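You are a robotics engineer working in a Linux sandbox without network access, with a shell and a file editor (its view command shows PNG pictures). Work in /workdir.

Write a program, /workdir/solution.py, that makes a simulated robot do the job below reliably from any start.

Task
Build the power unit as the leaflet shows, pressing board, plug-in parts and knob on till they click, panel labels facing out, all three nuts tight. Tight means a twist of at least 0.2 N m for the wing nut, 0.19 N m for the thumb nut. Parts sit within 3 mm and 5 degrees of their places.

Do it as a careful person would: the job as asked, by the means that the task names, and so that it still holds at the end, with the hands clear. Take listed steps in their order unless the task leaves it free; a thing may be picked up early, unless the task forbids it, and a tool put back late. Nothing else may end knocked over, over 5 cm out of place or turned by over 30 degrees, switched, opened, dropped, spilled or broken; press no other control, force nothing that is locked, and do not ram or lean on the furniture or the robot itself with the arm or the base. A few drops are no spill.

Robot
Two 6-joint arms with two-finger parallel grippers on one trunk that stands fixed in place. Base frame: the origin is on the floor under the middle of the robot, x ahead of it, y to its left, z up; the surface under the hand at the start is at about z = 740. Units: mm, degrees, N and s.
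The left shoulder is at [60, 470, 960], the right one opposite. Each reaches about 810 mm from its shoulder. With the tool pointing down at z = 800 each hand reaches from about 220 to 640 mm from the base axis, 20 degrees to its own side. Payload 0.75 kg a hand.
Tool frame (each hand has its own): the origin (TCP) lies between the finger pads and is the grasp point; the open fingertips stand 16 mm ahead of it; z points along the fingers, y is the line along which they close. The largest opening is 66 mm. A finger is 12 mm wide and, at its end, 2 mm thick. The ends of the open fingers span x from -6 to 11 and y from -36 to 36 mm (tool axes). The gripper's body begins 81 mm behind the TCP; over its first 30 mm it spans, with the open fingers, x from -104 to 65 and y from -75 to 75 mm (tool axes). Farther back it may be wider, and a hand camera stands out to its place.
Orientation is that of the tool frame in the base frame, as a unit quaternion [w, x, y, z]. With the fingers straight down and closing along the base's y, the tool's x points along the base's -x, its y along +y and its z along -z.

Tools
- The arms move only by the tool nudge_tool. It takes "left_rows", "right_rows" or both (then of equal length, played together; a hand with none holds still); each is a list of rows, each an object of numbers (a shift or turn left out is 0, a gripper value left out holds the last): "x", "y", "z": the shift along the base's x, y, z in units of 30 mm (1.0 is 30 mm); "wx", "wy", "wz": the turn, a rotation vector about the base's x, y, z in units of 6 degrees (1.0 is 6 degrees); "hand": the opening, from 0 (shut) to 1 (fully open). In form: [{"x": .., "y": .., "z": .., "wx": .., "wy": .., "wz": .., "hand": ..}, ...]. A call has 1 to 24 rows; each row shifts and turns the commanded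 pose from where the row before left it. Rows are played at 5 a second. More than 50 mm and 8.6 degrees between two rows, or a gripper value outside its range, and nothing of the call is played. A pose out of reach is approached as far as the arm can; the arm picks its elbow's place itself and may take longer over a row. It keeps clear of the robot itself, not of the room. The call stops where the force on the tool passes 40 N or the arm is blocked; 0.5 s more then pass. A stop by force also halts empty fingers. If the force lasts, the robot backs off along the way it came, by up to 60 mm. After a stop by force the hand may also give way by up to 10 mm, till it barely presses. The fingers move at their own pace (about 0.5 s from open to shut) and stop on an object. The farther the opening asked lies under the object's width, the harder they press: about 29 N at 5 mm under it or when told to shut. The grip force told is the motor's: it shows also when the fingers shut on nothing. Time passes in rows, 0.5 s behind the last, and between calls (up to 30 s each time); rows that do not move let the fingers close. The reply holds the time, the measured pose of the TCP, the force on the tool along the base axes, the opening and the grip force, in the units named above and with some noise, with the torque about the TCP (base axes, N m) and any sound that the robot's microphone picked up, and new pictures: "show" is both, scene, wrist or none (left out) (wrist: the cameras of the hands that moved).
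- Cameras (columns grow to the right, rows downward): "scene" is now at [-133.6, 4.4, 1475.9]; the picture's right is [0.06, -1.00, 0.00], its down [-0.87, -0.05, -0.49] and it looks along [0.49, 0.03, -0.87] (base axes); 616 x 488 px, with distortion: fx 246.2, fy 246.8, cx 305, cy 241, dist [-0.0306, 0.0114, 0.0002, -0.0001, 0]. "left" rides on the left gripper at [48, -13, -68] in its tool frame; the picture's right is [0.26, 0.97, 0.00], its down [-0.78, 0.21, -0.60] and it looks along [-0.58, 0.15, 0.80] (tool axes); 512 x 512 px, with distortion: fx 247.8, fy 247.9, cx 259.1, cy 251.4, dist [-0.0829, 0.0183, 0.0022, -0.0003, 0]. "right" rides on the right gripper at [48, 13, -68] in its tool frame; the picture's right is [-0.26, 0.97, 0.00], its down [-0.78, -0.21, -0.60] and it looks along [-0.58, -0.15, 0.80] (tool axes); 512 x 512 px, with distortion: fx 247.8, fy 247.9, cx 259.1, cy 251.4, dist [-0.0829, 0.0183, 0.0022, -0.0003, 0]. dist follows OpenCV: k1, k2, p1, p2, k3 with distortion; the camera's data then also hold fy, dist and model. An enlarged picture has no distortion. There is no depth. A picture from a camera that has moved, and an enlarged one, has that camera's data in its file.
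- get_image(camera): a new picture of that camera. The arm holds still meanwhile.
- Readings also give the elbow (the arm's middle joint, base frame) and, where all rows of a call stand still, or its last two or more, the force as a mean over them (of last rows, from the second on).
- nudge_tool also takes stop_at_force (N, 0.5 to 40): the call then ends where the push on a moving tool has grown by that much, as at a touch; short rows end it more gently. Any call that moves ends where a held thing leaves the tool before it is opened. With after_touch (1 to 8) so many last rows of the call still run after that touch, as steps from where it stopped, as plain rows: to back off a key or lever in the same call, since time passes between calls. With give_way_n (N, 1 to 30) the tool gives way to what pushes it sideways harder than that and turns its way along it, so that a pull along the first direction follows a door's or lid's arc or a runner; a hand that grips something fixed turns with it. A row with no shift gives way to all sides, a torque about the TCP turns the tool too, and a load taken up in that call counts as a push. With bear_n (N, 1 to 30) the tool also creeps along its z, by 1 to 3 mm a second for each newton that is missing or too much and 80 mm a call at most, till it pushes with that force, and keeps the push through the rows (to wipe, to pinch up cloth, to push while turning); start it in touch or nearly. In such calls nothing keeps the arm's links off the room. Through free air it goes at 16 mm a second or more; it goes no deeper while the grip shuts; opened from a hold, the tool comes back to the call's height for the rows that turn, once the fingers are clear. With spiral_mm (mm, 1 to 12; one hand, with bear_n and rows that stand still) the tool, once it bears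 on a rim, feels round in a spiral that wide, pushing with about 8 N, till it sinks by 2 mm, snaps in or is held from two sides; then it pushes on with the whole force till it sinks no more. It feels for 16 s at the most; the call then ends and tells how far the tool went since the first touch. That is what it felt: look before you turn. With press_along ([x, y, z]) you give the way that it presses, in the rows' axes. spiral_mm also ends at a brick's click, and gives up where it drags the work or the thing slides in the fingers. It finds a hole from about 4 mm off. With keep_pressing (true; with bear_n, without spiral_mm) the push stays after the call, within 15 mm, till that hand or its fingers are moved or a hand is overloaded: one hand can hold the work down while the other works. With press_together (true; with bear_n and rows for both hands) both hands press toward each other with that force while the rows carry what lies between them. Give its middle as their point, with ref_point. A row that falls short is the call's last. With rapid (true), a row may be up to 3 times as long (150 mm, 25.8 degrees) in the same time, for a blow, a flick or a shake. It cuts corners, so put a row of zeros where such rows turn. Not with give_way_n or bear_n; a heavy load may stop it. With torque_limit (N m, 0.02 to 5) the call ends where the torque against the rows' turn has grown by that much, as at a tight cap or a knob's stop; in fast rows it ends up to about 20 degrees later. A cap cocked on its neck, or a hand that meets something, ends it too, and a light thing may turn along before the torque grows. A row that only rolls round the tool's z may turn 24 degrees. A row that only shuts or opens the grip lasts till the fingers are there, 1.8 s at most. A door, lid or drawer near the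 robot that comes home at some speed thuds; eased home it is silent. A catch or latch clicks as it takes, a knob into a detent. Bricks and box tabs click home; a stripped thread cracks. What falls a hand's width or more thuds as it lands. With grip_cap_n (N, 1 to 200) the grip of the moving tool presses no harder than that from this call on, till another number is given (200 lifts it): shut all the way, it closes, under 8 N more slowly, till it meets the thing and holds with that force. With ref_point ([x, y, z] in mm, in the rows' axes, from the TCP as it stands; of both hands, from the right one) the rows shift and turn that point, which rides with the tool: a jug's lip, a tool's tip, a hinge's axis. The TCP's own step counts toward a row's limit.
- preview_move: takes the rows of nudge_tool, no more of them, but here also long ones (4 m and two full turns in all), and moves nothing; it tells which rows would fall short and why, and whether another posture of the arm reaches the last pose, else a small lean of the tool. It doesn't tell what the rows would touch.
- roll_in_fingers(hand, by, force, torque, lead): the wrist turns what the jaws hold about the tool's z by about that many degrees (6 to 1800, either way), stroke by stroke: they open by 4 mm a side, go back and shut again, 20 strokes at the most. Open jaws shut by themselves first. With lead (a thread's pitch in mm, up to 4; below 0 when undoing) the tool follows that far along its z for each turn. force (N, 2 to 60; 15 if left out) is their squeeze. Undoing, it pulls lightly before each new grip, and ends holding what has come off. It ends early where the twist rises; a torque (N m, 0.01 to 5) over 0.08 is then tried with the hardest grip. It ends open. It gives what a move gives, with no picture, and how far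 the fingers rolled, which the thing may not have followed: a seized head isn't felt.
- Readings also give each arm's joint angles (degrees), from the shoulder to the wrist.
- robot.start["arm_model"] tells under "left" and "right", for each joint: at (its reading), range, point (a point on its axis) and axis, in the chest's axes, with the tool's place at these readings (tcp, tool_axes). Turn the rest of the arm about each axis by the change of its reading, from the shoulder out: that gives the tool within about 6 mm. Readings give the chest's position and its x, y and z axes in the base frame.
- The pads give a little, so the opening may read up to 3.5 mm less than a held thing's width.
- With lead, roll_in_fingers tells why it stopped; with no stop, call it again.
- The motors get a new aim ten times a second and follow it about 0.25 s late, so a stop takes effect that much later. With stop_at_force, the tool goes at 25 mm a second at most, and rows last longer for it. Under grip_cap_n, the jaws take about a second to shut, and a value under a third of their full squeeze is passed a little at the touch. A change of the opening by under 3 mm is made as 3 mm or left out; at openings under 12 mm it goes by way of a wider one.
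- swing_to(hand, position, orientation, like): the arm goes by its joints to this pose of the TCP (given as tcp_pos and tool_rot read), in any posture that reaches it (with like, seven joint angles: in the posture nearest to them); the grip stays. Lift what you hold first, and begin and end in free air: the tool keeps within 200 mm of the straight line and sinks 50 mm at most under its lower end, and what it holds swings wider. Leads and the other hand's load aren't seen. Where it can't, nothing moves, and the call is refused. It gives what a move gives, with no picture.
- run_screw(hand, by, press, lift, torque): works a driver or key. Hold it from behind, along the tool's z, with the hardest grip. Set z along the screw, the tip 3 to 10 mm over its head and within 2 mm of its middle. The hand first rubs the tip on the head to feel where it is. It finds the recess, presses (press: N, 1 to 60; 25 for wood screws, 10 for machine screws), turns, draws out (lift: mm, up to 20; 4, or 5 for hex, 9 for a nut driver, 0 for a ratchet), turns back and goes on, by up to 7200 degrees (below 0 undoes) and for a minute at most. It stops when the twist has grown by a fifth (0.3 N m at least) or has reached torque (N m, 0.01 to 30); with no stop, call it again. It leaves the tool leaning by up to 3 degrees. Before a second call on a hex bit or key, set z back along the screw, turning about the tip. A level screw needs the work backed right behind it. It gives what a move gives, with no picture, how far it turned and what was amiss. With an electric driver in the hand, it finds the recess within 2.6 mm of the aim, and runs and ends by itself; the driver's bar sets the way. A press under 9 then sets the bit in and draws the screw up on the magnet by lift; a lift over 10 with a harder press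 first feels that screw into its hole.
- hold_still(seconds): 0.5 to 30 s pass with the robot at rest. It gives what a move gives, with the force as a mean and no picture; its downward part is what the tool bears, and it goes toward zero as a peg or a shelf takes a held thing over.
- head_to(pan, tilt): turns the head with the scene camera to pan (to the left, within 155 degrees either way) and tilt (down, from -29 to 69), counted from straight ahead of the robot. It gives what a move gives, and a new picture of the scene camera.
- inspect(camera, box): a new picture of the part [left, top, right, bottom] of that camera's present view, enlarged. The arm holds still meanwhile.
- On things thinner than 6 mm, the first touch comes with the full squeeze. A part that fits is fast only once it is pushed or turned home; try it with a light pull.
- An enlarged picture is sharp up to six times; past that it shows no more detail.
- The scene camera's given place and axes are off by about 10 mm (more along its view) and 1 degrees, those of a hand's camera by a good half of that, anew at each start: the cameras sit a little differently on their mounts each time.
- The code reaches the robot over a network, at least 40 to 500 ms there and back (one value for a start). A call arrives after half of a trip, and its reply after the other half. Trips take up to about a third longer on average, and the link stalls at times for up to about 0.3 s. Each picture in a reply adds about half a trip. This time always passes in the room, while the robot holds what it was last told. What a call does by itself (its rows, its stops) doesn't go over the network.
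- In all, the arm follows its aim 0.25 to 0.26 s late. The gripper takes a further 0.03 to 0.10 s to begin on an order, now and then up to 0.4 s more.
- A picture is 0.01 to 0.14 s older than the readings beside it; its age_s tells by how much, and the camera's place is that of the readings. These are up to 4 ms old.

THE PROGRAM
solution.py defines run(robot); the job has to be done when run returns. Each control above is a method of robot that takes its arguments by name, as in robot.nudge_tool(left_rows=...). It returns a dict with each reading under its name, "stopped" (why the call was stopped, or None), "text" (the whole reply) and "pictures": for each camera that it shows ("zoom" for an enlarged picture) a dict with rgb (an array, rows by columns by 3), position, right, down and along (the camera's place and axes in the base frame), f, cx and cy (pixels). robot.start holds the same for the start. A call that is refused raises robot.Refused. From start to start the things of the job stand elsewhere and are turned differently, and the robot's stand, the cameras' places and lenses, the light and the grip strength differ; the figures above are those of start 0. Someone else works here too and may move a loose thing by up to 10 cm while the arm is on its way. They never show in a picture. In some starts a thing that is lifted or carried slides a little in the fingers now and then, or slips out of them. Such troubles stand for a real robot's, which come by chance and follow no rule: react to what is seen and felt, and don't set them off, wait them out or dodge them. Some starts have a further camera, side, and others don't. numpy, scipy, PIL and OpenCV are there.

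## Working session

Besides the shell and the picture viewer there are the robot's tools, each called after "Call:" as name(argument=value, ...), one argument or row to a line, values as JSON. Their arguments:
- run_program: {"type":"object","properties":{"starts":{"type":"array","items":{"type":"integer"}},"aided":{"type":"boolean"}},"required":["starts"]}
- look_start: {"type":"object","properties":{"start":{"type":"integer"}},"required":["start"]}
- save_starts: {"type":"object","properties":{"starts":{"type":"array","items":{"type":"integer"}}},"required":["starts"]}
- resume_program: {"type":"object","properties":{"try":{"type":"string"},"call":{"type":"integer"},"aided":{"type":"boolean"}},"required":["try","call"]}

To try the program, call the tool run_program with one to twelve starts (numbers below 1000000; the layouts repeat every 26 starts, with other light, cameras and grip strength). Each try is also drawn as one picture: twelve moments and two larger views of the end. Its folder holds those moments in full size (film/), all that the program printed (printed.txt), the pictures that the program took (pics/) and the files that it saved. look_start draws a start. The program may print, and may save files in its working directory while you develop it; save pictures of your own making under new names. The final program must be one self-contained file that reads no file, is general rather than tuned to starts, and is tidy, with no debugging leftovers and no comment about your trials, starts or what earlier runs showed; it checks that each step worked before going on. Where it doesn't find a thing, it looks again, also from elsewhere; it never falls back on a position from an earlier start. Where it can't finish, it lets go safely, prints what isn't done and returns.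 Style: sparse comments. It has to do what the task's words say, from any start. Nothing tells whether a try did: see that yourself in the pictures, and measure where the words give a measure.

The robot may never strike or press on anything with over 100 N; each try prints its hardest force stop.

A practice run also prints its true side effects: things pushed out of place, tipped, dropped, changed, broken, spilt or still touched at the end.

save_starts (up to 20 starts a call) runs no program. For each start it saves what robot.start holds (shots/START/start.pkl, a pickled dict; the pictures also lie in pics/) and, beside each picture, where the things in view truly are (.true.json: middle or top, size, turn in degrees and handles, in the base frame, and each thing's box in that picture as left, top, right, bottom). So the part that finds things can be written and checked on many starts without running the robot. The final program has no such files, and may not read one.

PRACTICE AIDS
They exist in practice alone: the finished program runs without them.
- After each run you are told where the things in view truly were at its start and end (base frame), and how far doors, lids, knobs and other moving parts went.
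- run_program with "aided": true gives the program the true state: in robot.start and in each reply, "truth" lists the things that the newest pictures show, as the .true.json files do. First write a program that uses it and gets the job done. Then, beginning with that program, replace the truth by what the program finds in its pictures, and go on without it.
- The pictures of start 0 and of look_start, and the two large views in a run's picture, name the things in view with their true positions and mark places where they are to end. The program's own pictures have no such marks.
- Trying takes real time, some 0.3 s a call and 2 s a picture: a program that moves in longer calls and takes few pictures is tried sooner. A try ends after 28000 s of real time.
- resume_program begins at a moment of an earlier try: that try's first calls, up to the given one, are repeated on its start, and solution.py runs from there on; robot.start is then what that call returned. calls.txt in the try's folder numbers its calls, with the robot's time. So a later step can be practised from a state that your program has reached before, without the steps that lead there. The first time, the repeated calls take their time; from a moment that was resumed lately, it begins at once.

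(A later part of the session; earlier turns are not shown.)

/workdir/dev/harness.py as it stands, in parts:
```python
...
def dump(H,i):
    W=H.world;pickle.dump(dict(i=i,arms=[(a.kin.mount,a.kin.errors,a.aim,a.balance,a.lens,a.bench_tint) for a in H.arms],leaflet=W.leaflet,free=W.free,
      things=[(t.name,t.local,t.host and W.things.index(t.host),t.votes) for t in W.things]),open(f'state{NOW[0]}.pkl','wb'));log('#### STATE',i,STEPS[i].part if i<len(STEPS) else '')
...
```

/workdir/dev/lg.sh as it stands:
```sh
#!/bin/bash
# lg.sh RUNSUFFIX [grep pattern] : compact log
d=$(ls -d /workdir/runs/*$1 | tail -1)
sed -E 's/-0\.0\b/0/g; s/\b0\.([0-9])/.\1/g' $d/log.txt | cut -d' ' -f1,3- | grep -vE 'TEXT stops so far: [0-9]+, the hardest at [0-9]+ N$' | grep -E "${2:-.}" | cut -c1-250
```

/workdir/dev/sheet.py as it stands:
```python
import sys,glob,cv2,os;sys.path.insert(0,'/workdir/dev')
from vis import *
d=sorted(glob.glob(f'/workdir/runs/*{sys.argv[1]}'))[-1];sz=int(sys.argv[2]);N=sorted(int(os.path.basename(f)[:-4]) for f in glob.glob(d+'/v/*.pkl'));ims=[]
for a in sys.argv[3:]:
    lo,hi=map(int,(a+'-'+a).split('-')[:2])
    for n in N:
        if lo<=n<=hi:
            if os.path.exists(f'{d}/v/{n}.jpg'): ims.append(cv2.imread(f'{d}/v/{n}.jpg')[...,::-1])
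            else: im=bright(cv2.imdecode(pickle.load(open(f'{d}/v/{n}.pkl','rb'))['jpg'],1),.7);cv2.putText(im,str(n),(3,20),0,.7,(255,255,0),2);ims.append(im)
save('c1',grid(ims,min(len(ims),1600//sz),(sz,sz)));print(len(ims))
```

```bash
cd /workdir && cat src/e_arm.py; sed -n 1,199p src/i_things.py
```

```text
# ---------------------------------------------------------------- the arms' geometry

SHOULDERS = {"left": np.array([60.0, 470.0, 960.0]), "right": np.array([60.0, -470.0, 960.0])}
MOUNTS = {"left": shift(47.52, -12.33, -68.22) @ turn((-0.54383, -0.41802, 1.26411)),
          "right": shift(48.38, 12.69, -67.25) @ turn((-0.4474, -0.58219, 1.7591))}
AXES = (2, 1, 1, 2, 1, 2)
LINKS = np.array([(0, 0, 0), (59.55, 0, 300), (0, 0, 200), (0, 0, 100), (0, 0, 104.75), (0, 0, 95)])
UPPER_ARM, FOREARM, HAND = norm(LINKS[1]), 300.0, 199.75
CRANK = np.arctan2(LINKS[1, 0], LINKS[1, 2])
LOWEST = np.array([-165, -55, 30, -115, 12, -166]) * DEG
HIGHEST = np.array([165, 68.5, 145, 115, 118, 166]) * DEG
WEIGHTS = np.array([0, 7.8, 3.2, 4.1, 1.1, 8.3])
CENTRES = np.array([(0, 0, 0), (21, 0, 226), (0, 0, 106), (0, 7, 51), (-11, 0, 47), (-18, 0, 6)])


def chain(base, q):
    """The frames of the six joints and of the tool."""
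    frames, T = [], base
    for axis, angle, link in zip(AXES, q, LINKS):
        frames.append(T @ turn(np.eye(3)[axis] * angle))
        T = frames[-1] @ shift(link)
    return np.array(frames + [T])


def jacobian(frames, point):
    axes = frames[np.arange(6), :3, AXES]
    return np.c_[np.cross(axes, point - frames[:6, :3, 3]), axes].T


def gravity(frames):
    """Torque of the arm's weight on each joint, N mm."""
    return sum(-w * jacobian(frames, apply(frames[i], c))[2] * (np.arange(6) <= i)
               for i, (w, c) in enumerate(zip(WEIGHTS, CENTRES)) if w)


def joints_for(T):
    """Joint angles for tool poses given from the shoulder; out of reach, the elbow is nearly straight."""
    R = T[..., :3, :3]
    x, y, z = np.moveaxis(T[..., :3, 3] - HAND * R[..., 2], -1, 0)
    waist, r = np.arctan2(y, x), np.hypot(x, y)
    bend = np.arccos(np.clip((r * r + z * z - UPPER_ARM ** 2 - FOREARM ** 2) / (2 * UPPER_ARM * FOREARM), -1, 0.985))
    lean = np.arctan2(r, z) - np.arctan2(FOREARM * np.sin(bend), UPPER_ARM + FOREARM * np.cos(bend))
    cw, sw = np.cos(waist)[..., None], np.sin(waist)[..., None]
    cp, sp = np.cos(lean + bend)[..., None], np.sin(lean + bend)[..., None]
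    out, side = cw * R[..., 0, :] + sw * R[..., 1, :], cw * R[..., 1, :] - sw * R[..., 0, :]
    under, ahead = cp * out - sp * R[..., 2, :], sp * out + cp * R[..., 2, :]
    return np.stack([waist, lean - CRANK, bend + CRANK, np.arctan2(side[..., 2], under[..., 2]),
                     np.arccos(np.clip(ahead[..., 2], -1, 1)), np.arctan2(ahead[..., 1], -ahead[..., 0])], -1)


def slack(q):
    """The angle left to the nearest joint limit."""
    return np.minimum(q - LOWEST, HIGHEST - q).min(-1)


class Kinematics:
    """Where the tool and its camera truly are for given motor angles. The unknown errors are those of
    the shoulder's seat (6), the camera's mount (6), the joints' zeros (6), sag (6) and runout (12)."""

    SPREAD = np.r_[[2.5] * 3, [0.4 * DEG] * 3, [0.5] * 3, [0.3 * DEG] * 3, np.array([1, 1, 1, 3, 3, 3]) * DEG,
                   np.array([0.01, 0.08, 0.08, 0.2, 0.2, 0.5]) * DEG / 1000, [0.25 * DEG] * 12]

    def __init__(self, side):
        self.shoulder, self.mount, self.errors = shift(SHOULDERS[side]), MOUNTS[side], np.zeros(len(self.SPREAD))
        self.shunned = []

    @property
    def base(self):
        return moved(self.shoulder, self.errors[:6])

    @property
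    def eye(self):
        return moved(self.mount, self.errors[6:12])

    def causes(self, q):
        return np.array([np.ones(6), gravity(chain(self.shoulder, q)), np.sin(q), np.cos(q)])

    def bent(self, q):
        return (self.causes(q) * self.errors[12:].reshape(4, 6)).sum(0)

    def tool(self, q):
        return chain(self.base, q + self.bent(q))[-1]

    def rough_joints(self, T):
        return joints_for(inv(self.base) @ T) - self.errors[12:18]

    def joints(self, T):
        q = self.rough_joints(T)
        return q + self.errors[12:18] - self.bent(q)

    def strain(self, tools):
        """How awkward it is to come down on these poses; infinite out of reach, and higher where the arm has failed."""
        q, above = self.rough_joints(tools), self.rough_joints(raised(tools, 60))
        elbow, pitch = np.moveaxis(np.minimum(q, above)[..., (2, 4)], -1, 0) / DEG
        room = np.minimum(slack(q), slack(above)) / DEG
        cost = ((np.maximum(55 - elbow, 0) / 25) ** 3 + (np.maximum(35 - pitch, 0) / 30) ** 2
                + np.maximum(6 - room, 0) / 20 + np.maximum(elbow - 120, 0) / 50 + 0.01 * q[..., 5] ** 2)
        for T in self.shunned:
            cost += np.exp(-(((tools - T)[..., :3, :] / (0.4, 0.4, 0.4, 50)) ** 2).sum((-1, -2)))
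        return np.where(room > 0, cost, np.inf)

    def camera(self, q):
        """The camera's pose, and its motion per error."""
        frames = chain(self.base, q + self.bent(q))
        T = frames[-1] @ self.eye
        J, seat = jacobian(frames, T[:3, 3]), np.eye(6)
        seat[:3, 3:] = -skew(T[:3, 3] - frames[0, :3, 3])
        return T, np.hstack([seat, np.kron(np.eye(2), frames[-1, :3, :3]), *[J * c for c in self.causes(q)]])


# ---------------------------------------------------------------- how parts are gripped, and where they go

PAD = np.array([3.7, 0.0, 14.0])
YAWS = 24
ANY_TURN = np.array([rz(2 * np.pi * k / YAWS) for k in range(YAWS)])
DECISIVE = 20.0


def hand_points(fine):
    """Points on the shut hand's underside in tool axes, and how far each moves per mm of opening."""
    points = []
    for side, d in product((-1, 1), (0, 3, 6, 10, 14, 19, 25, 32, 40, 49, 59, 70) if fine else (0, 18, 40, 65)):
        gap = 5.5 if fine else 20
        xs = np.linspace(-1.3 - 0.364 * d, 8.7 + 0.218 * d + 8 * (d > 55), 2 + int((10 + 0.6 * d) / gap))
        ys = np.linspace(1.65 + 0.377 * d, 0.1 * d, 1 + int(0.28 * d / gap + 0.5))
        points += [(x, side * y, TIP - d, side / 2) for x in xs for y in ys]
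    for x0, x1, half, z in ((-24, 24, 82, -75), (40, 58, 22, -68), (65, 66, 25, -81), (-110, -40, 25, -88), (-112, -110, 25, -135),
                            (-30, 30, 30, -140), (-30, 30, 30, -210)):
        points += [(x, y, z, 0) for x in np.linspace(x0, x1, 1 + round((x1 - x0) / 22))
                   for y in np.linspace(-half, half, 1 + round(half / 11))]
    points = np.array(points)
    return points[:, :3], points[:, 3:] * (0, 1, 0)


HAND_POINTS = {fine: hand_points(fine) for fine in (False, True)}


def hand_at(width, fine=False):
    points, motion = HAND_POINTS[fine]
    return points + np.asarray(width)[..., None, None] * motion


class Kind:
    """A sort of part. A pinch is the closing axis (or its angle from y), the width there, the point between the pads
    and, if it is a poor one, a price.
    `same` and `alike` count the turns about z that leave the part as it is, or nearly so.
    The hand may lean by `most` degrees, and open by `room` more than the width. A part that `rolls` does so in the grip."""

    def __init__(self, name, pinches, same=1, alike=1, lying="z", fallen="", most=180, room=30, rolls=False):
        self.name, self.shape, self.room, self.rolls = name, SHAPES[name], room, rolls
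        self.same, self.twins = ANY_TURN[::YAWS // same], ANY_TURN[::YAWS // alike]
        self.prior = spread(6, 1.5, 0.7, 12) if lying else spread(1.5, 0.3, 0.12, 2)
        self.lying, self.rests = rests(self.shape, lying), rests(self.shape, lying + fallen)
        grasps = []
        for (axis, width, point, *price), flip, lean in product(pinches, (0, 180)[:1 + same % 2], range(-180, 180, 10)):
            frame = rx(90 * DEG) if axis == "z" else rz({"x": 90, "y": 0}.get(axis, axis) * DEG)
            G = shift(point) @ frame @ rz(flip * DEG) @ ry(lean * DEG) @ DOWN @ shift(-PAD)
            if (axis == "z" or abs(lean) <= most) and self.shape.distance(apply(G, hand_at(width + 3, True))).min() > 0.3:
                grasps.append((G, width, sum(price)))
        self.grasps, self.widths, self.prices = (np.array([g[k] for g in grasps]) for k in range(3))
        low, high = self.shape.low, self.shape.high
        xs, ys = (np.linspace(low[k], high[k], 2 + int((high[k] - low[k]) / 18)) for k in (0, 1))
        self.hull = np.array(list(product(xs, ys, (low[2], high[2])[:1 + (self.shape.radius < 50)])))
        self.top = np.r_[pinches[0][2][:2] if pinches else (0, 0), high[2]]
        if same == YAWS:
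            self.hull[:, :2] *= np.minimum(1, high[0] / (norm(self.hull[:, :2], axis=1, keepdims=True) + 1e-9))

    def settled(self, pose):
        """Of the poses that are as good as this one, the nearest to a known way of lying."""
        same = [about(self.shape.middle, rx(a * DEG)) for a in range(360)] if self.name == "fuse" else self.same
        return max(pose @ same, key=lambda T: max(rest[2, :3] @ T[2, :3] for rest in self.rests))

    def lookalikes(self, pose, overturned=False):
        """Other ways in which the part could lie on this spot."""
        middle, floor = apply(pose, self.shape.middle), apply(pose, self.shape.corners)[:, 2].min()
        for rest in (rest for rest in self.rests if overturned or rest[2, 2] * pose[2, 2] > -0.8):
            axis = np.argmin(abs(rest[2, :3]))
            first = heading(pose[:, np.argmin(abs(pose[2, :3]))]) - heading(rest[:, axis])
            for T in ANY_TURN[:YAWS // len(self.same) if abs(rest[2, 2]) > 0.9 else YAWS:2]:
                yield shift(*middle[:2], floor) @ T @ rz(first) @ rest


KINDS = {kind.name: kind for kind in (
    Kind("chassis", []),
    Kind("stud", [("y", 6, (0, 0, 6.5))], same=YAWS, most=40),
    Kind("rack", []),
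    Kind("fuse holder", []),
    Kind("lid", [("y", 13, (0, 0, 21))], most=40),
    Kind("board", [("x", 22, (-4.7, 2, 16)), ("y", 22, (-4.7, 2, 14))], most=50, room=12),
    Kind("front panel", [("y", 2, (0, 0, 42))], alike=2, lying="", most=30),
    Kind("rear panel", [("y", 2, (0, 0, 42))], alike=2, lying="", most=30),
    Kind("fuse", [("y", 14, (0, 0, 7)), ("y", 14, (11, 0, 7), 0.6), ("y", 14, (-11, 0, 7), 0.6)], same=2, most=40),
    Kind("transformer", [("y", 54, (0, 0, 18))], same=YAWS, fallen="x"),
    Kind("seat", [("y", 20, (0, 0, 9.5))], same=YAWS, most=50),
    Kind("relay", [("x", 20, (0, 0, 20)), ("y", 28, (0, 0, 20)), ("z", 32, (0, 0, 16))], alike=2,
         lying="zxy", fallen="Z"),
    Kind("capacitor", [("x", 23.5, (0, 0, 29)), ("y", 23.5, (0, 0, 29)), ("z", 43, (0, 0, 21.5)),
                       ("x", 26, (0, 0, 4.5), 2), ("y", 26, (0, 0, 4.5), 2)], alike=4, lying="zx", fallen="Z", rolls=True),
    Kind("terminal block", [("x", 40, (0, 0, 16)), ("y", 14, (0, 0, 16)), ("z", 24, (0, 0, 12))],
         alike=2, lying="zy", fallen="xZ"),
    Kind("knob", [("y", 24, (0, 0, 9))], same=YAWS, fallen="xZ"),
    Kind("choke", [(101.25, 25, (0, 0, 14)), (11.25, 25, (0, 0, 14)),
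                   ("x", 25, (0, 0, 17), 1), ("x", 32, (0, 0, 3.5), 1), ("y", 28, (0, 0, 3.5), 1), ("z", 21, (0, 0, 10.5), 1)],
         alike=2, fallen="xyZ", rolls=True),
    Kind("thumb nut", [("y", 25.5, (0, 0, 8))], same=YAWS, fallen="xZ"),
    Kind("disc", [("y", 46, (0, 0, 6))], same=YAWS, most=50),
    Kind("fan", [("x", 15, (0, 0, 38)), ("y", 50, (0, 0, 38)), ("x", 15, (0, 0, 25), 1), ("y", 50, (0, 0, 25), 1),
                 ("z", 50, (0, 0, 25), 1)], alike=2, fallen="x"),
    Kind("heat sink", [("x", 50, (0, 0, 21)), ("y", 30, (0, 0, 21))], same=2, fallen="xyZ"),
    Kind("wing nut", [("x", 34, (0, 0, 10)), (107, 33.5, (0, -1, 10), 3)], same=2, most=50, fallen="y"))}


class Site:
    """A part's place on its host. The part meets the host `entry` mm above it, and has found its way in
    when less than `snug` mm are left. It comes down from a little aside (`shy`) if a wall is near.
    Beyond `reach` from the shoulder, the unit is drawn nearer first."""

    def __init__(self, part, host, place, entry, snug=3.2, clicks=False, torque=0.0, shy=(0, 0, 0), reach=620):
        self.part, self.host, self.pose, self.entry, self.snug = part, host, shift(place), entry, snug
        self.clicks, self.torque, self.shy, self.reach = clicks, torque, shy, reach


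NUT_GRIPS = {"wing nut": (14, shift(0, 0, 5) @ DOWN @ shift(-PAD)), "thumb nut": (25.5, shift(0, 0, 7.5) @ DOWN @ shift(-PAD))}
STEPS = [
    Site("seat", "chassis", (-80, 34, 6), 53, reach=655),
    Site("board", "chassis", (40, 0, 11.7), 9, 4.3, clicks=True, shy=(-8, 0, 0), reach=655),
    Site("transformer", "chassis", (-80, 34, 9), 12, reach=655),
    Site("disc", "chassis", (-80, 34, 39), 20, reach=655),
    Site("wing nut", "chassis", (-80, 34, 48), 11, 7.5, torque=0.2, reach=582),
    Site("choke", "board", (-48, -38, 2), 6, clicks=True),
    Site("capacitor", "board", (-50, 2, 2), 6, clicks=True),
    Site("capacitor", "board", (-50, 40, 2), 6, clicks=True),
    Site("heat sink", "board", (34, 40, 2), 6, clicks=True),
    Site("relay", "board", (-6, -42, 2), 6, clicks=True),
    Site("fuse", "board", (43, -8, 7), 11, 5.7, clicks=True),
    Site("fuse", "board", (43, -40, 7), 11, 5.7, clicks=True),
    Site("terminal block", "chassis", (70, -98, 6), 6, clicks=True),
    Site("fan", "chassis", (-80, -40, 6), 16),
    Site("front panel", "chassis", (0, -75, 6), 62, 8, reach=595),
    Site("rear panel", "chassis", (0, 75, 6), 62, 8, reach=595),
    Site("lid", "chassis", (0, 0, 68), 15),
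    Site("knob", "lid", (70, -48, 4), 12.5, clicks=True),
    Site("thumb nut", "chassis", (-126, 0, 70), 13, 9.5, torque=0.19, reach=578),
    Site("thumb nut", "chassis", (126, 0, 70), 13, 9.5, torque=0.19, reach=578)]


class Thing:
    """A thing in the room; once built in, it rides on its host."""

    def __init__(self, name, pose):
        self.name, self.kind, self.shape = name, KINDS[name], SHAPES[name]
        self.host, self.local = None, pose
        self.lost = self.fallen = False
        self.votes = np.zeros(len(self.kind.twins))

    @property
    def pose(self):
        return self.host.pose @ self.local if self.host else self.local

    @pose.setter
    def pose(self, T):
        if self.host:
            self.host.pose = T @ inv(self.local)
        else:
            self.local = T

    @property
    def middle(self):
        return apply(self.pose, self.shape.middle)

    @property
    def as_it_lies(self):
        """Its resting pose, in a list, unless that is upright."""
        return [T for T in (rest @ twin for rest, twin in product(self.kind.rests[1:], self.kind.twins))
                if T[2, :3] @ self.pose[2, :3] > 0.9][:1]

    @property
    def told(self):
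        """Whether it is known which way round it is."""
        return (self.votes[0] - self.votes[1:] >= DECISIVE).all()

    def vote(self, votes):
        votes = self.votes + votes
        self.pose, votes = self.pose @ self.kind.twins[votes.argmax()], np.roll(votes, -votes.argmax())
        self.votes = votes - votes[1:].max()


class Load:
    """A thing in a hand: its pose in tool axes, once the fingers have centred it."""

    def __init__(self, arm, thing, grasp, width):
        self.arm, self.thing, self.width, self.score, self.seen = arm, thing, width, 0.0, False
        T = inv(arm.tool) @ thing.pose
        pad, closing = apply(T @ grasp, PAD), (T @ grasp)[:3, 1]
        square = turn(unit(np.cross(closing, (0, 1, 0))) * np.arccos(min(closing[1], 1)))
        self.pose = self.taken = shift(0, -pad[1], 0) @ about(pad, square) @ T

    @property
    def held(self):
        return self.arm.width > 0.35 * self.width - 0.5

    @property
    def hull(self):
        return apply(self.pose, self.thing.kind.hull)

    def height_over(self, place):
        return (self.arm.tool @ self.pose - place)[2, 3]
```

```bash
cd /workdir && cat > dev/st1.py <<'EOT'
import glob,re,sys,numpy as np
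rows=[]
for d in sorted(glob.glob('/workdir/runs/04[0-9]_start*')+glob.glob('/workdir/runs/05[0-9]_start*')):
    if len(sys.argv)>1 and d.split('/')[-1][:3]<sys.argv[1]: continue
    try: L=open(d+'/log.txt').read().splitlines();T=open(d+'/trace.txt').read().splitlines()
    except: continue
    tr={}
    for l in T:
        w=l.replace('[',' ').replace(']',' ').split();tr[int(w[0])]=(w[1],np.array(w[3:],float))
    step=None;ats=[]
    for l in L:
        w=l.replace('[',' ').replace(']',' ').split()
        if len(w)<3: continue
        if w[2]=='####': step=' '.join(w[5:]);ats=[];mode='pick';k=0
        elif w[2]=='put': mode='put' if w[4]=='True' else 'pick';ats=[]
        elif w[2]=='==': mode='pick'
        elif w[2]=='check': mode='pick'
        elif w[2]=='at' and mode=='put' and int(w[0]) in tr: ats.append((int(w[0]),np.array(w[3:9],float)))
        elif w[2]=='sunk' and ats:
            n=ats[-1][0];q=tr[n][1][6:12]
            rows.append(dict(run=d.split('/')[-1],n=n,step=step,k=k,q=q,first=ats[0][1],last=ats[-1][1],tries=len(ats),s=float(w[5])));ats=[];k+=1
import pickle;pickle.dump(rows,open('/tmp/rows.pkl','wb'))
for lo,hi in ((25,40),(40,45),(45,50),(50,55),(55,60),(60,70),(70,85),(85,150)):
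    R=[r for r in rows if lo<=r['q'][2]<hi]
    if not R: continue
    f=np.array([r['first'] for r in R]);la=np.array([r['last'] for r in R])
    print(lo,hi,len(R),'first lat rms %.2f z %.2f+-%.2f'%(np.sqrt((f[:,:2]**2).sum(1).mean()),f[:,2].mean(),f[:,2].std()),'last %.2f'%np.sqrt((la[:,:2]**2).sum(1).mean()),'tries %.2f'%np.mean([r['tries'] for r in R]),'retry share %.2f'%np.mean([r['k']>0 for r in R]))
for r in rows:
    if 'rear' in r['step'] or 'front' in r['step']:
        if r['k']==0: print(r['run'],r['step'][:5],'elbow %.0f'%r['q'][2],r['tries'],r['last'],r['s'])
EOT
python3 dev/st1.py
```

```text
25 40 8 first lat rms 2.69 z -5.12+-2.75 last 3.27 tries 2.75 retry share 0.88
40 45 12 first lat rms 1.55 z -1.62+-4.33 last 1.29 tries 2.50 retry share 0.25
45 50 38 first lat rms 1.05 z 0.04+-2.13 last 1.14 tries 2.24 retry share 0.11
50 55 42 first lat rms 1.35 z -0.10+-2.04 last 0.79 tries 1.93 retry share 0.05
55 60 59 first lat rms 1.09 z 0.43+-1.22 last 0.57 tries 1.80 retry share 0.24
60 70 68 first lat rms 0.95 z 0.18+-1.13 last 0.68 tries 1.99 retry share 0.12
70 85 162 first lat rms 0.90 z 0.18+-0.79 last 0.60 tries 1.85 retry share 0.17
85 150 173 first lat rms 2.16 z 0.14+-0.89 last 0.65 tries 1.90 retry share 0.18
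040_start4 front elbow 83 3 [ 0.6  1.1  0.  -0.3  0.1 -0.1] -0.7
040_start4 rear  elbow 53 3 [ 1.3 -0.4  0.6 -0.4  0.1 -0.5] -0.5
042_start1 front elbow 87 2 [-0.1  0.4 -0.1  0.1 -0.1  0. ] -1.4
042_start1 rear  elbow 47 3 [ 0.7 -0.2  1.1  0.3  0.  -0. ] 1.0
042_start11 front elbow 84 2 [-0.5  0.  -0.2 -0.2  0.  -0. ] -0.4
042_start11 rear  elbow 43 3 [-2.  -0.8 -1.2  0.4  0.9  0.2] 60.3
042_start13 front elbow 93 3 [-0.2 -0.2  0.3  0.4 -0.  -0.1] -0.5
042_start13 rear  elbow 49 3 [-1.   3.6 -7.3  0.6  1.  -0.1] 55.0
042_start20 front elbow 55 2 [ 0.5  0.2 -0.8  0.1 -0.2 -0.1] 0.5
042_start20 rear  elbow 97 3 [ 1.3  0.2 -0.3 -0.1 -0.4  0.3] -1.1
042_start3 front elbow 96 1 [ 0.4  0.2 -0.2 -0.1 -0.2  0.1] -0.5
042_start3 rear  elbow 48 2 [ 0.6  0.3  1.7 -0.1  0.1 -0. ] 0.1
042_start5 front elbow 47 3 [-0.2 -0.3  0.7  0.3 -0.2  0.5] 58.7
042_start5 rear  elbow 99 2 [-0.1 -0.7 -0.7 -0.2  0.1  0.1] 27.9
042_start9 front elbow 74 3 [-0.2  0.1 -0.7  0.1 -0.2 -0. ] -0.5
042_start9 rear  elbow 63 2 [-0.1 -0.1 -0.3  0.1  0.1 -0.3] 1.8
043_start35 front elbow 76 3 [-0.3  0.1  0.  -0.   0.4 -0.1] 0.0
043_start35 rear  elbow 66 3 [ 0.9 -0.2 -0.4 -0.2  0.4  0.6] 1.8
043_start38 front elbow 117 3 [ 0.2 -0.3 -0.1  0.2 -0.1  0.3] 33.0
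043_start38 rear  elbow 90 2 [ 0.3 -0.  -0.1  0.2 -0.4  0.2] 41.1
043_start39 front elbow 92 3 [-0.   0.  -0.   0.1 -0.2  0. ] -1.0
043_start39 rear  elbow 48 3 [-2.8  1.3 -1.5  0.5  0.6  0.2] 62.3
043_start40 front elbow 107 1 [ 0.1  0.1 -0.  -0.2 -0.3  0.1] -1.2
043_start40 rear  elbow 72 3 [ 0.4 -0.7 -0.8  0.1  0.1 -0.3] -0.1
043_start41 front elbow 87 3 [ 0.3 -0.3 -0.1  0.1 -0.2  0.1] -0.5
043_start41 rear  elbow 51 3 [-0.2  1.   1.8  0.2 -0.1  0. ] 1.6
043_start43 front elbow 98 3 [-0.9  0.6 -0.4 -0.1 -0.3  0.3] -1.3
043_start43 rear  elbow 36 3 [-0.2  1.  -4.   0.4  0.8  0.1] 58.9
043_start44 front elbow 103 3 [-0.   0.  -0.1 -0.2 -0.1  0.1] 0.3
043_start44 rear  elbow 62 2 [ 0.1 -0.   1.6 -0.1  0.1  0.4] 0.7
043_start45 front elbow 91 3 [ 0.2  0.1 -0.5  0.3  0.2  0.4] -1.0
043_start45 rear  elbow 46 3 [-0.1 -0.6  0.6  0.5 -0.2  0.3] 1.7
043_start47 front elbow 110 3 [ 0.2 -0.2  0.8 -0.2  0.1  0.3] -1.8
043_start47 rear  elbow 66 3 [ 1.3  0.9  0.3 -0.2 -0.1 -0.4] -1.8
043_start48 front elbow 89 3 [-0.3  1.1 -0.4  0.1 -0.1  0.5] -0.2
043_start48 rear  elbow 43 3 [ 0.4  1.8  2.2 -0.1  0.4  0.7] -0.5
043_start49 front elbow 100 2 [-0.   0.2 -0.1 -0.   0.1  0.2] -0.8
043_start49 rear  elbow 58 2 [ 0.5 -0.4  0.8 -0.1  0.4  0. ] 1.8
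```

```bash
cd /workdir && dev/lg.sh 043_start38 | awk '$1>=1205 && $1<=1380' | grep -v play | cut -c1-100; python3 dev/sheet.py 043_start38 400 1299-1325
```

```text
1205 search front panel [(.74, 497, 498, 774), (.66, 497, 518, 774), (.65, 496, 481, 774), (.32, 535
1207 sight front panel .85 .83 587 [.2 .4 -.2 0 -.2 -.1]
1207 evidence [790.8 69.5] [320.5 .0]
1207 votes [1041.8 .0]
1207 == pick front panel .04 left 2 1.58
1209 sight front panel .54 .54 474 [-.1 .2 .0 .0 .0 -.2]
1213 at [-.2 .6 -.2 -.1 -.2 -.2]
1214 grip 1.90 32.80
1216 held .63 476 [-.1 -.2 .0 .2 -.1 -.4] 1.90
1216 put .01 True [472.0 298.5 746.3]
1220 fingers .85 225 [1.1 -1.6 .4 .2 .2 .1]
1222 anchor [2.2 -.1 -.3 .5 .2 .1]
1222 held .42 960 [2.2 -.1 -.3 .5 .2 .1] 1.90
1223 unit .83 293 [.1 .5 .4 -.1 -.1 -.1]
1226 anchor [16.9 1.4 -8.9 -2.0 28.1 -2.3]
1226 held .59 270 [16.9 1.4 -8.9 -2.0 28.1 -2.3] 1.90
1227 unit .79 274 [-.2 -.1 .0 .2 .1 -.1]
1228 at [-14.6 2.3 2.0 1.4 28.0 2.7]
1232 at [.4 .6 .8 .0 0 .2]
1236 at [.2 -.3 -.1 .2 -.1 .3]
1242 sunk [6.3 -1.7 33.0 0 -1.5 .6]
1243 wiggled [5.9 -2.6 33.0 .2 -1.4 .4]
1247 fingers .70 194 [1.0 -1.1 .7 .2 .2 -.1]
1249 anchor [-7.2 .1 7.5 -1.1 -13.3 2.9]
1249 held .38 896 [-7.2 .1 7.5 -1.1 -13.3 2.9] 1.90
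1250 unit .80 265 [.2 .1 -.1 -.2 .3 .0]
1253 held .66 376 [-.1 .1 .1 -.1 -.1 .2] 1.90
1254 unit .74 332 [-.3 0 .1 .2 -.2 .2]
1255 at [-.5 -.5 .9 -.2 -.3 -.3]
1259 at [-1.3 -.1 .3 .3 -.1 .4]
1263 at [-.5 -.3 .3 .4 .1 .3]
1276 sunk [1.4 -.4 -2.7 .8 -.4 .3]
1282 unit .61 218 [.4 .1 -.6 -.2 0 0]
1283 sight front panel .93 .75 623 [-1.0 .7 1.9 -1.0 .4 -.2]
1283 check [.1 0 .0 0 0 -.1] 
1283 #### STATE 15 rear panel
1285 sight rear panel .79 .64 570 [-.6 .3 .0 0 0 -.3]
1285 evidence [794.8 484.2] [162.7 -23.3]
1285 votes [496.5 .0]
1285 == pick rear panel .04 left 2 .84
1288 sight rear panel .71 .57 542 [.9 .3 .0 0 -.1 .4]
1292 at [-.2 .2 -1.1 .0 -.1 .2]
1293 grip 1.90 32.70
1295 held .69 533 [.0 -.1 .0 .1 .0 -.5] 1.90
1295 put .02 True [475.7 149.1 746.3]
1299 fingers .59 206 [1.0 -1.2 -.1 0 0 .1]
1301 anchor [1.5 .5 -.9 -.3 1.0 -.5]
1301 held .64 1117 [1.5 .5 -.9 -.3 1.0 -.5] 1.90
1302 unit .83 238 [-.3 .0 -1.4 .3 -.4 .1]
1305 anchor [12.7 2.4 -12.6 -2.9 20.1 -.1]
1305 held .69 519 [12.7 2.4 -12.6 -2.9 20.1 -.1] 1.90
1306 unit .78 250 [-.1 .7 .8 -.1 .0 .0]
1307 at [-11.1 2.3 2.6 2.7 20.0 .6]
1311 at [.3 0 -.1 .2 -.4 .2]
1316 sunk [3.9 -1.7 41.1 -.1 -1.3 .3]
1317 wiggled [3.8 -2.2 41.1 .0 -1.4 .2]
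1321 fingers .77 181 [1.1 -1.0 -.7 .1 .3 -.2]
1323 anchor [-8.4 -.4 11.8 .4 -13.9 .6]
1323 held .64 953 [-8.4 -.4 11.8 .4 -13.9 .6] 1.90
1324 unit .78 316 [.7 -1.0 .2 .1 .2 -.1]
1328 held .52 380 [0 .0 .0 0 0 .0] 1.90
1329 unit .81 304 [-.2 .6 -.1 -.1 -.1 .0]
1330 at [.5 .3 -.5 .1 .4 .1]
1334 at [.2 -1.1 .8 -.4 .1 .1]
1338 at [-.4 .1 .6 .2 0 .2]
1344 sunk [-.1 -1.1 31.2 .2 -.4 -.1]
1345 wiggled [.9 -2.0 31.5 .2 -.7 -.6]
1349 fingers .67 218 [1.3 -1.1 0 -.1 0 .0]
1351 anchor [-9.9 -.1 .5 .1 -14.0 0]
1351 held .63 942 [-9.9 -.1 .5 .1 -14.0 0] 1.90
1352 unit .81 315 [-.3 -.2 .0 0 .1 .0]
1355 held .54 374 [0 0 .0 0 .0 .0] 1.90
1356 unit .78 291 [-.2 -.1 .2 .0 -.1 .0]
1357 at [.0 -1.1 1.2 -.4 -.6 .3]
1361 at [-.4 -.3 -.4 .1 .2 .1]
1367 sunk [4.7 -1.4 30.2 -.3 -.8 1.0]
1368 wiggled [4.8 -1.3 30.1 -.4 -1.0 1.1]
1372 fingers .65 230 [1.3 -.3 -1.0 0 -.1 .3]
1374 anchor [-10.4 .5 -3.4 .0 -13.6 .7]
1374 held .75 1129 [-10.4 .5 -3.4 .0 -13.6 .7] 1.90
1375 unit .80 270 [.3 .1 -.3 -.1 0 .0]
1378 held .68 527 [.0 .0 0 .0 0 -.1] 1.90
1379 unit .69 225 [-.1 .2 .0 .0 .0 .0]
8
```

View /workdir/pics/c1.png

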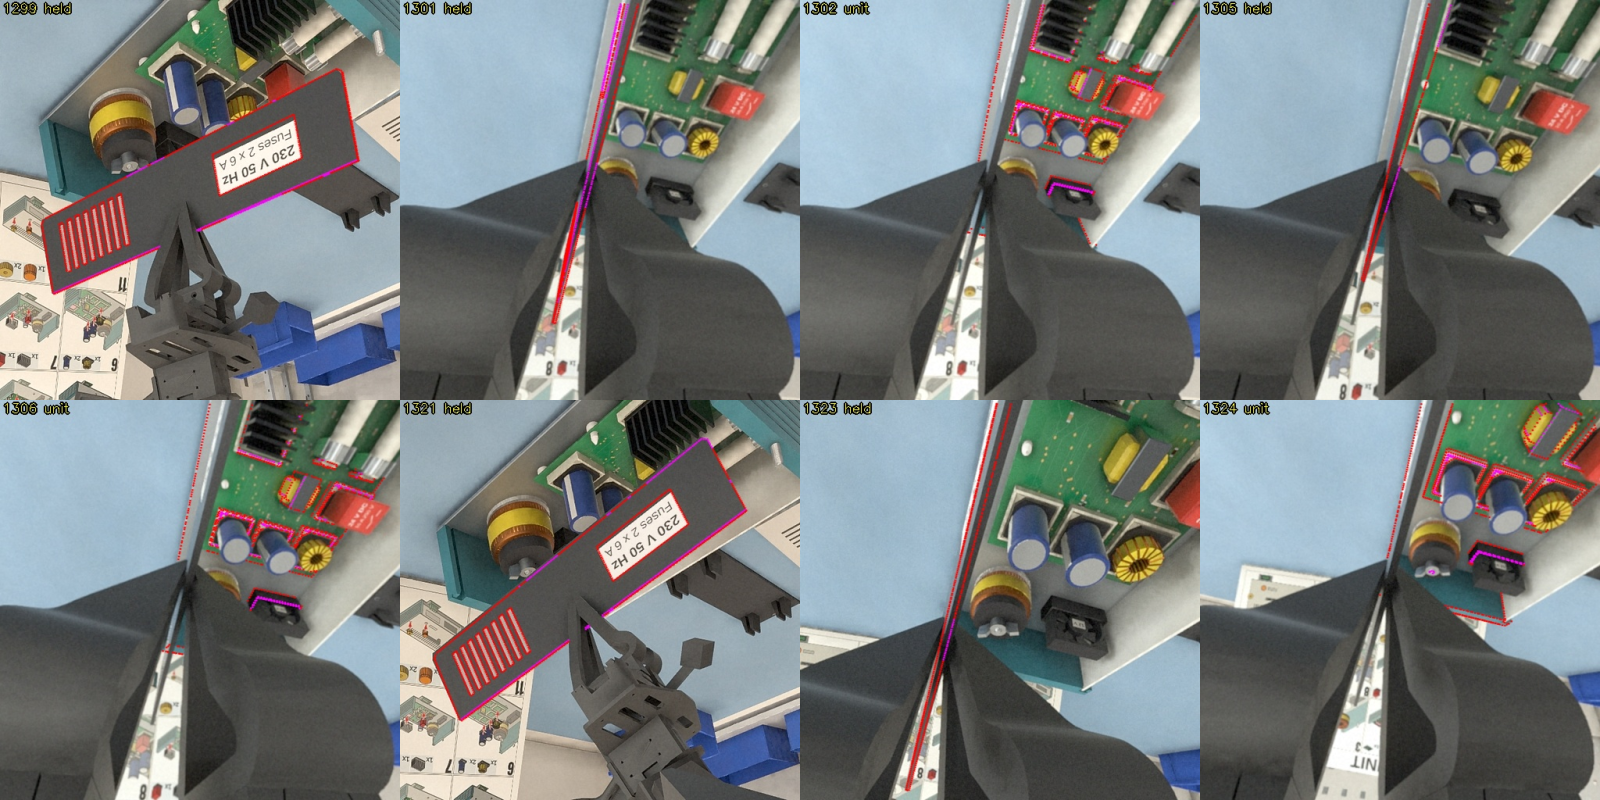

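```bash
cd /workdir && dev/lg.sh 043_start40 | awk '$1>=958 && $1<=1030' | grep -v play | cut -c1-100; python3 dev/sheet.py 043_start40 400 960-1010
```

```text
959 == pick fan .01 left 15 .81
962 sight fan .83 .78 409 [.5 -1.5 -.1 -.3 .1 .7]
966 at [1.2 1.0 -.1 -.2 .2 -.1]
967 grip 13.90 30.00
969 held .85 568 [.2 -.2 -.4 .4 .1 -.1] 13.90
969 put .02 True [416.8 366.7 746.4]
971 held .66 542 [.0 .1 .0 -.2 0 .0] 13.90
972 unit .75 326 [.6 0 -.3 -.3 .1 0]
975 anchor [3.6 0 .0 0 3.6 -.7]
975 held .63 560 [3.6 0 .0 0 3.6 -.7] 13.90
976 unit .81 300 [-.4 0 .1 -.1 .0 -.1]
977 at [-2.2 0 -.7 -1.0 3.4 1.1]
981 at [-2.1 -.3 -.5 -.1 -.1 .2]
985 at [-.8 -.1 -.1 .1 .0 -.2]
988 sunk [-.6 -.6 14.0 .2 -.2 -.1]
989 wiggled [-1.2 -.8 14.0 .4 .0 -.8]
991 held .57 558 [-3.6 -2.8 0 3.4 -3.5 0] 13.90
992 unit .77 319 [0 0 -.2 .0 .0 .0]
995 anchor [-12.9 -.2 -5.5 .1 -15.2 .3]
995 held .61 508 [-12.9 -.2 -5.5 .1 -15.2 .3] 13.90
996 unit .79 317 [.4 .2 .0 .0 .0 .0]
997 at [5.2 .2 4.0 4.1 -15.7 -.7]
1001 at [1.4 -.7 5.6 .3 .1 .4]
1005 at [1.8 .3 5.6 .1 .0 1.0]
1006 sunk [2.2 -.2 23.5 .2 -.1 1.1]
1007 wiggled [2.9 -.7 23.1 .1 -.4 .6]
1009 anchor [.2 3.1 -1.1 -3.8 0 -1.7]
1009 held .74 568 [.2 3.1 -1.1 -3.8 0 -1.7] 14.00
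1010 unit .75 276 [-.1 0 0 0 0 .0]
1014 held .68 562 [.0 .1 0 -.1 .0 -.1] 14.00
1015 unit .74 253 [-.1 -.1 .2 .1 -.1 0]
1016 at [-.3 -.7 -.3 -.5 .1 .7]
1020 at [-.1 -.5 -.5 .0 .3 -.2]
1022 sunk [1.6 -.2 14.6 -.2 .1 -.1]
1023 wiggled [4.1 .9 14.0 -.4 -.4 0]
1025 held .73 564 [-.3 .5 -.1 -.6 -.1 .8] 13.90
1026 unit .78 251 [.1 0 -.3 .0 .1 .0]
1029 anchor [12.7 .0 6.7 .1 15.2 -.1]
1029 held .83 548 [12.7 .0 6.7 .1 15.2 -.1] 13.90
1030 unit .75 265 [.1 .0 .3 0 -.1 .0]
12
```

View /workdir/pics/c1.png

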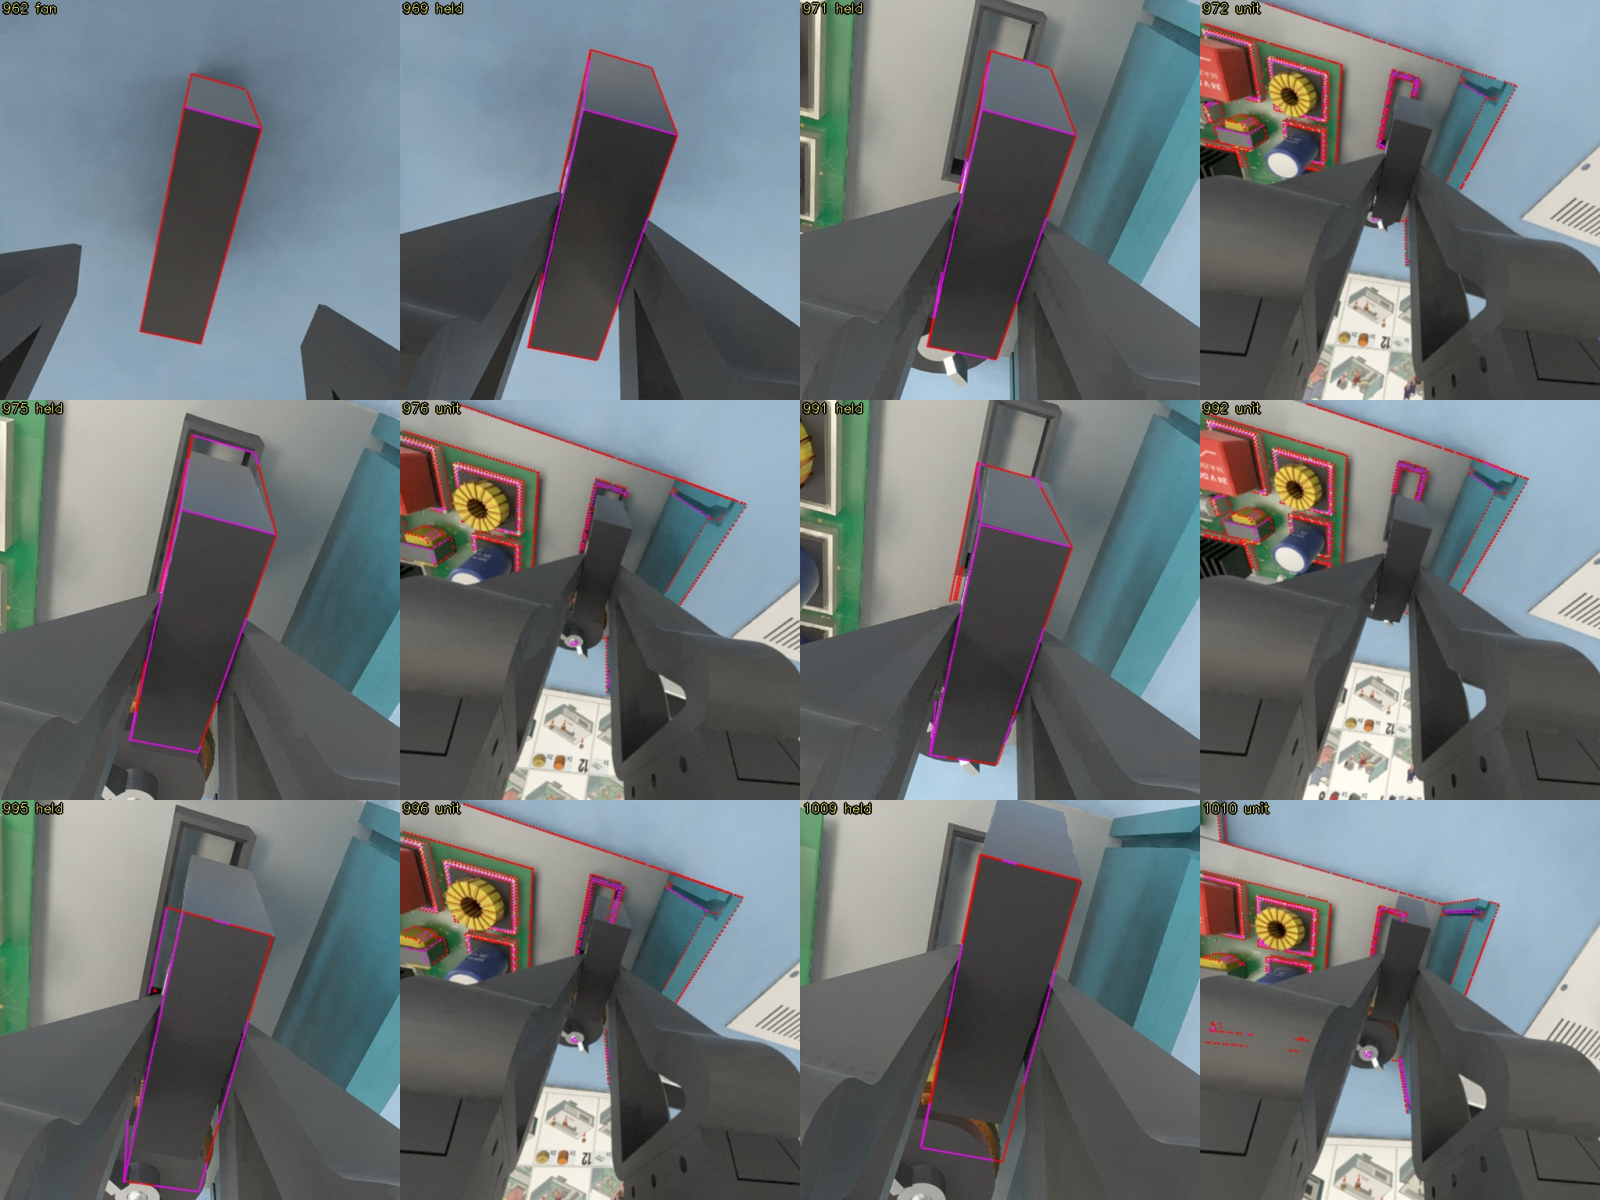

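```bash
cd /workdir && cat > dev/st2.py <<'EOT'
import glob,re,sys,numpy as np,collections
out=collections.defaultdict(list);N=collections.Counter()
for d in sorted(glob.glob('/workdir/runs/0[4-9][0-9]_start*')):
    if len(sys.argv)>1 and d.split('/')[-1][:3]<sys.argv[1]: continue
    try: L=[l.replace('[',' ').replace(']',' ').split() for l in open(d+'/log.txt')]
    except: continue
    L=[w for w in L if len(w)>2 and w[2] not in('play','TEXT','fingers')];prev=None;last=None
    for i,w in enumerate(L):
        if w[2]=='####': step=' '.join(w[5:])[:7]
        if w[2]=='held':
            j=i-1
            while L[j][2]=='anchor': j-=1
            p=L[j];stage={'grip':'pick','put':'hover' if p[-4]=='True' else 'down','unit':'poise','push':'push','wiggled':'retry','sunk':'retry','held':'retry'}.get(p[2],p[2])
            N[stage]+=1;dv=np.array(w[5:11],float)
            if (np.linalg.norm(dv[:3])>1.8 or np.linalg.norm(dv[3:5])>3) and 'p' not in step[5:7]:
                nxt=next((x for x in L[i:] if x[2] in('sunk','down','!!!')),[0]*9)
                out[stage].append(f"{d.split('/')[-1][1:].replace('_start','/')}:{w[0]} {step} {'A' if j<i-1 else '-'} {last}>{w[3]} {' '.join('%.0f'%x for x in dv)} ->{nxt[5] if nxt[2]!='!!!' else '!'}")
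            last=w[3]
for k in out:
    print('==',k,len(out[k]),'of',N[k])
    if k not in('pick',): print('\n'.join(out[k]))
EOT
python3 dev/st2.py 042 | sed 's/-0 /0 /g; s/0\.\([0-9][0-9]\)/.\1/g'
```

```text
== hover 10 of 441
42/1:175 board - .88>.90 -1 0 2 0 0 0 ->11.0
42/1:730 capacit A .80>.78 0 0 3 0 0 0 ->1.8
42/1:871 heat si - .78>.86 0 0 -2 0 0 0 ->6.8
42/119:736 heat si A .90>.84 3 0 -2 0 4 0 ->4.3
42/20:1250 lid - .94>.93 0 0 3 0 0 0 ->8.0
43/38:926 relay - .61>.63 0 0 0 0 -3 0 ->1.5
43/44:764 heat si A .67>.73 5 0 -4 0 7 0 ->1.5
43/48:1318 lid - .95>.95 0 0 4 0 0 0 ->0.4
43/48:1422 thumb n A .85>.87 1 0 3 0 0 0 ->5.7
43/49:920 relay A .65>.71 0 0 -1 0 -4 0 ->1.5
== pick 42 of 799
== push 22 of 337
42/1:750 capacit A .70>.69 0 0 -2 0 0 0 ->-0.3
42/119:748 heat si A .84>.76 5 0 -2 0 10 0 ->5.8
42/122:515 capacit A .74>.68 -1 0 -2 0 -1 0 ->0.6
42/122:517 capacit A .68>.72 -2 0 -8 0 -3 0 ->0.6
42/123:504 capacit A .67>.72 -1 0 -2 0 -2 0 ->0.2
42/123:873 fuse A .77>.75 0 0 -3 0 0 0 ->!
42/13:666 choke A .48>.52 0 0 -2 0 0 1 ->!
42/13:764 capacit A .62>.63 -2 0 -5 0 -4 0 ->-0.6
42/13:766 capacit A .63>.68 -2 0 -8 0 -1 0 ->-0.6
42/13:1073 fuse A .93>.89 0 0 3 0 -11 -1 ->!
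42/20:690 capacit A .61>.65 3 0 -1 0 5 0 ->0.2
42/3:941 fuse A .80>.76 -2 0 -3 0 4 0 ->6.2
42/5:932 heat si - .53>.76 -2 0 -1 0 -3 0 ->0.2
42/5:1004 relay - .58>.50 -1 0 1 0 -4 0 ->-0.9
42/5:1006 relay A .50>.54 1 0 -1 0 4 0 ->-0.9
43/38:610 choke A .53>.53 -1 0 -4 0 0 1 ->0.2
43/38:980 fuse A .79>.74 1 0 -1 0 5 0 ->-1.1
43/38:982 fuse - .74>.74 0 0 0 0 4 0 ->-1.1
43/39:1105 fuse A .78>.74 -7 -1 -2 -2 -55 -5 ->!
43/40:800 relay A .57>.72 0 0 -1 0 -4 0 ->4.8
43/43:959 fuse A .86>.83 -7 0 -1 0 6 -1 ->!
43/49:935 relay - .66>.76 -1 0 0 0 -4 0 ->-1.1
== poise 18 of 503
42/1:954 relay A .64>.67 0 0 -2 0 -4 0 ->7.8
42/119:740 heat si - .84>.84 -3 0 1 0 -4 0 ->4.3
42/119:880 relay A .59>.69 0 0 1 0 4 0 ->1.6
42/121:870 relay A .64>.61 0 0 0 0 3 0 ->1.3
42/3:1226 fan A .70>.59 4 0 -3 -1 4 -1 ->17.5
42/3:1262 fan - .52>.53 2 0 0 0 2 0 ->18.5
42/5:996 relay A .60>.58 0 0 0 1 4 0 ->0.5
43/38:930 relay A .63>.64 0 0 0 0 4 0 ->1.5
43/38:1533 lid - .95>.94 0 0 4 0 0 0 ->1.1
43/39:1382 termina A .49>.51 0 0 2 0 0 0 ->1.5
43/40:784 relay A .58>.57 0 0 1 1 4 0 ->0.6
43/40:975 fan A .66>.63 4 0 0 0 4 -1 ->14.0
43/40:995 fan A .57>.61 -13 0 -6 0 -15 0 ->23.5
43/40:1029 fan A .73>.83 13 0 7 0 15 0 ->14.4
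43/40:1059 fan - .61>.52 -2 2 -1 -2 -2 0 ->13.2
43/40:1075 fan A .52>.60 24 -3 -23 0 54 1 ->!
43/44:142 board A .84>.85 2 0 7 0 3 0 ->0.7
43/49:924 relay - .71>.66 1 0 0 0 3 0 ->1.5
== retry 16 of 85
42/1:996 relay A .60>.71 0 0 2 0 1 0 ->4.2
42/13:1076 fuse A .89>.79 -1 0 -3 0 1 1 ->!
42/20:1273 lid - .94>.95 1 0 0 -1 3 0 ->8.2
42/20:1296 lid - .95>.94 -2 0 0 0 -4 0 ->15.0
42/20:1464 lid A .88>.95 -12 0 3 0 -4 0 ->0.4
43/39:722 choke - .50>.53 1 0 0 0 3 1 ->5.0
43/39:1108 fuse A .74>.82 1 3 -2 -16 8 -3 ->!
43/40:991 fan - .63>.57 -4 -3 0 3 -4 0 ->23.5
43/40:1009 fan A .61>.74 0 3 -1 -4 0 -2 ->14.6
43/40:1040 fan - .83>.62 2 0 0 0 3 0 ->14.6
43/40:1055 fan - .54>.61 2 -2 0 2 2 0 ->13.2
43/40:1071 fan - .52>.52 2 -2 1 2 2 0 ->!
43/48:1296 lid - .95>.95 1 0 0 0 3 0 ->4.3
43/48:1752 thumb n A .74>.76 1 0 -1 0 5 0 ->16.4
43/48:1781 thumb n A .73>.77 0 0 -1 0 4 0 ->16.4
43/48:1948 thumb n A .65>.76 1 0 -1 0 4 0 ->16.5
== down 23 of 327
42/119:715 heat si A .90>.93 0 0 3 0 -1 0 ->-1.1
42/121:1126 termina A .58>.75 2 0 2 0 8 0 ->0.8
42/123:1028 termina A .63>.51 3 0 -2 0 15 0 ->0.0
42/13:1495 knob A .51>.53 -8 0 -8 0 -1 0 ->4.8
42/20:1000 fuse A .87>.88 0 0 2 0 0 0 ->-0.6
42/3:1006 fuse A .72>.81 2 0 0 0 12 -1 ->-1.1
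42/3:1146 termina A .74>.57 3 0 3 0 9 0 ->-0.4
43/35:828 relay - .55>.67 -1 0 1 0 3 0 ->0.6
43/35:1025 termina A .59>.70 -4 0 6 0 -18 0 ->-0.6
43/38:776 heat si A .93>.97 2 0 4 0 3 0 ->0.9
43/38:1061 termina A .68>.68 0 0 3 0 -2 0 ->-0.6
43/38:1084 termina A .57>.49 0 0 0 0 -3 0 ->0.3
43/38:1879 thumb n A .68>.74 0 0 3 0 0 0 ->0.8
43/40:893 termina A .62>.48 -1 0 1 0 -3 0 ->-0.2
43/40:1081 fan A .60>.93 -20 5 21 -3 -50 0 ->0.3
43/41:1218 knob A .54>.52 0 0 0 0 -4 0 ->-1.9
43/43:690 capacit A .43>.57 3 1 -5 -11 -4 -5 ->-0.8
43/43:968 fuse A .83>.74 6 0 2 0 -9 0 ->-0.5
43/44:744 heat si A .98>.92 1 0 1 -3 0 4 ->0.2
43/44:1269 knob A .53>.55 1 0 2 0 5 0 ->1.0
43/45:629 capacit - .81>.78 1 0 2 -1 3 1 ->0.2
43/45:818 relay A .63>.58 -4 0 4 0 -7 0 ->1.1
43/45:1006 fan A .79>.79 1 0 4 0 0 0 ->-0.2
```

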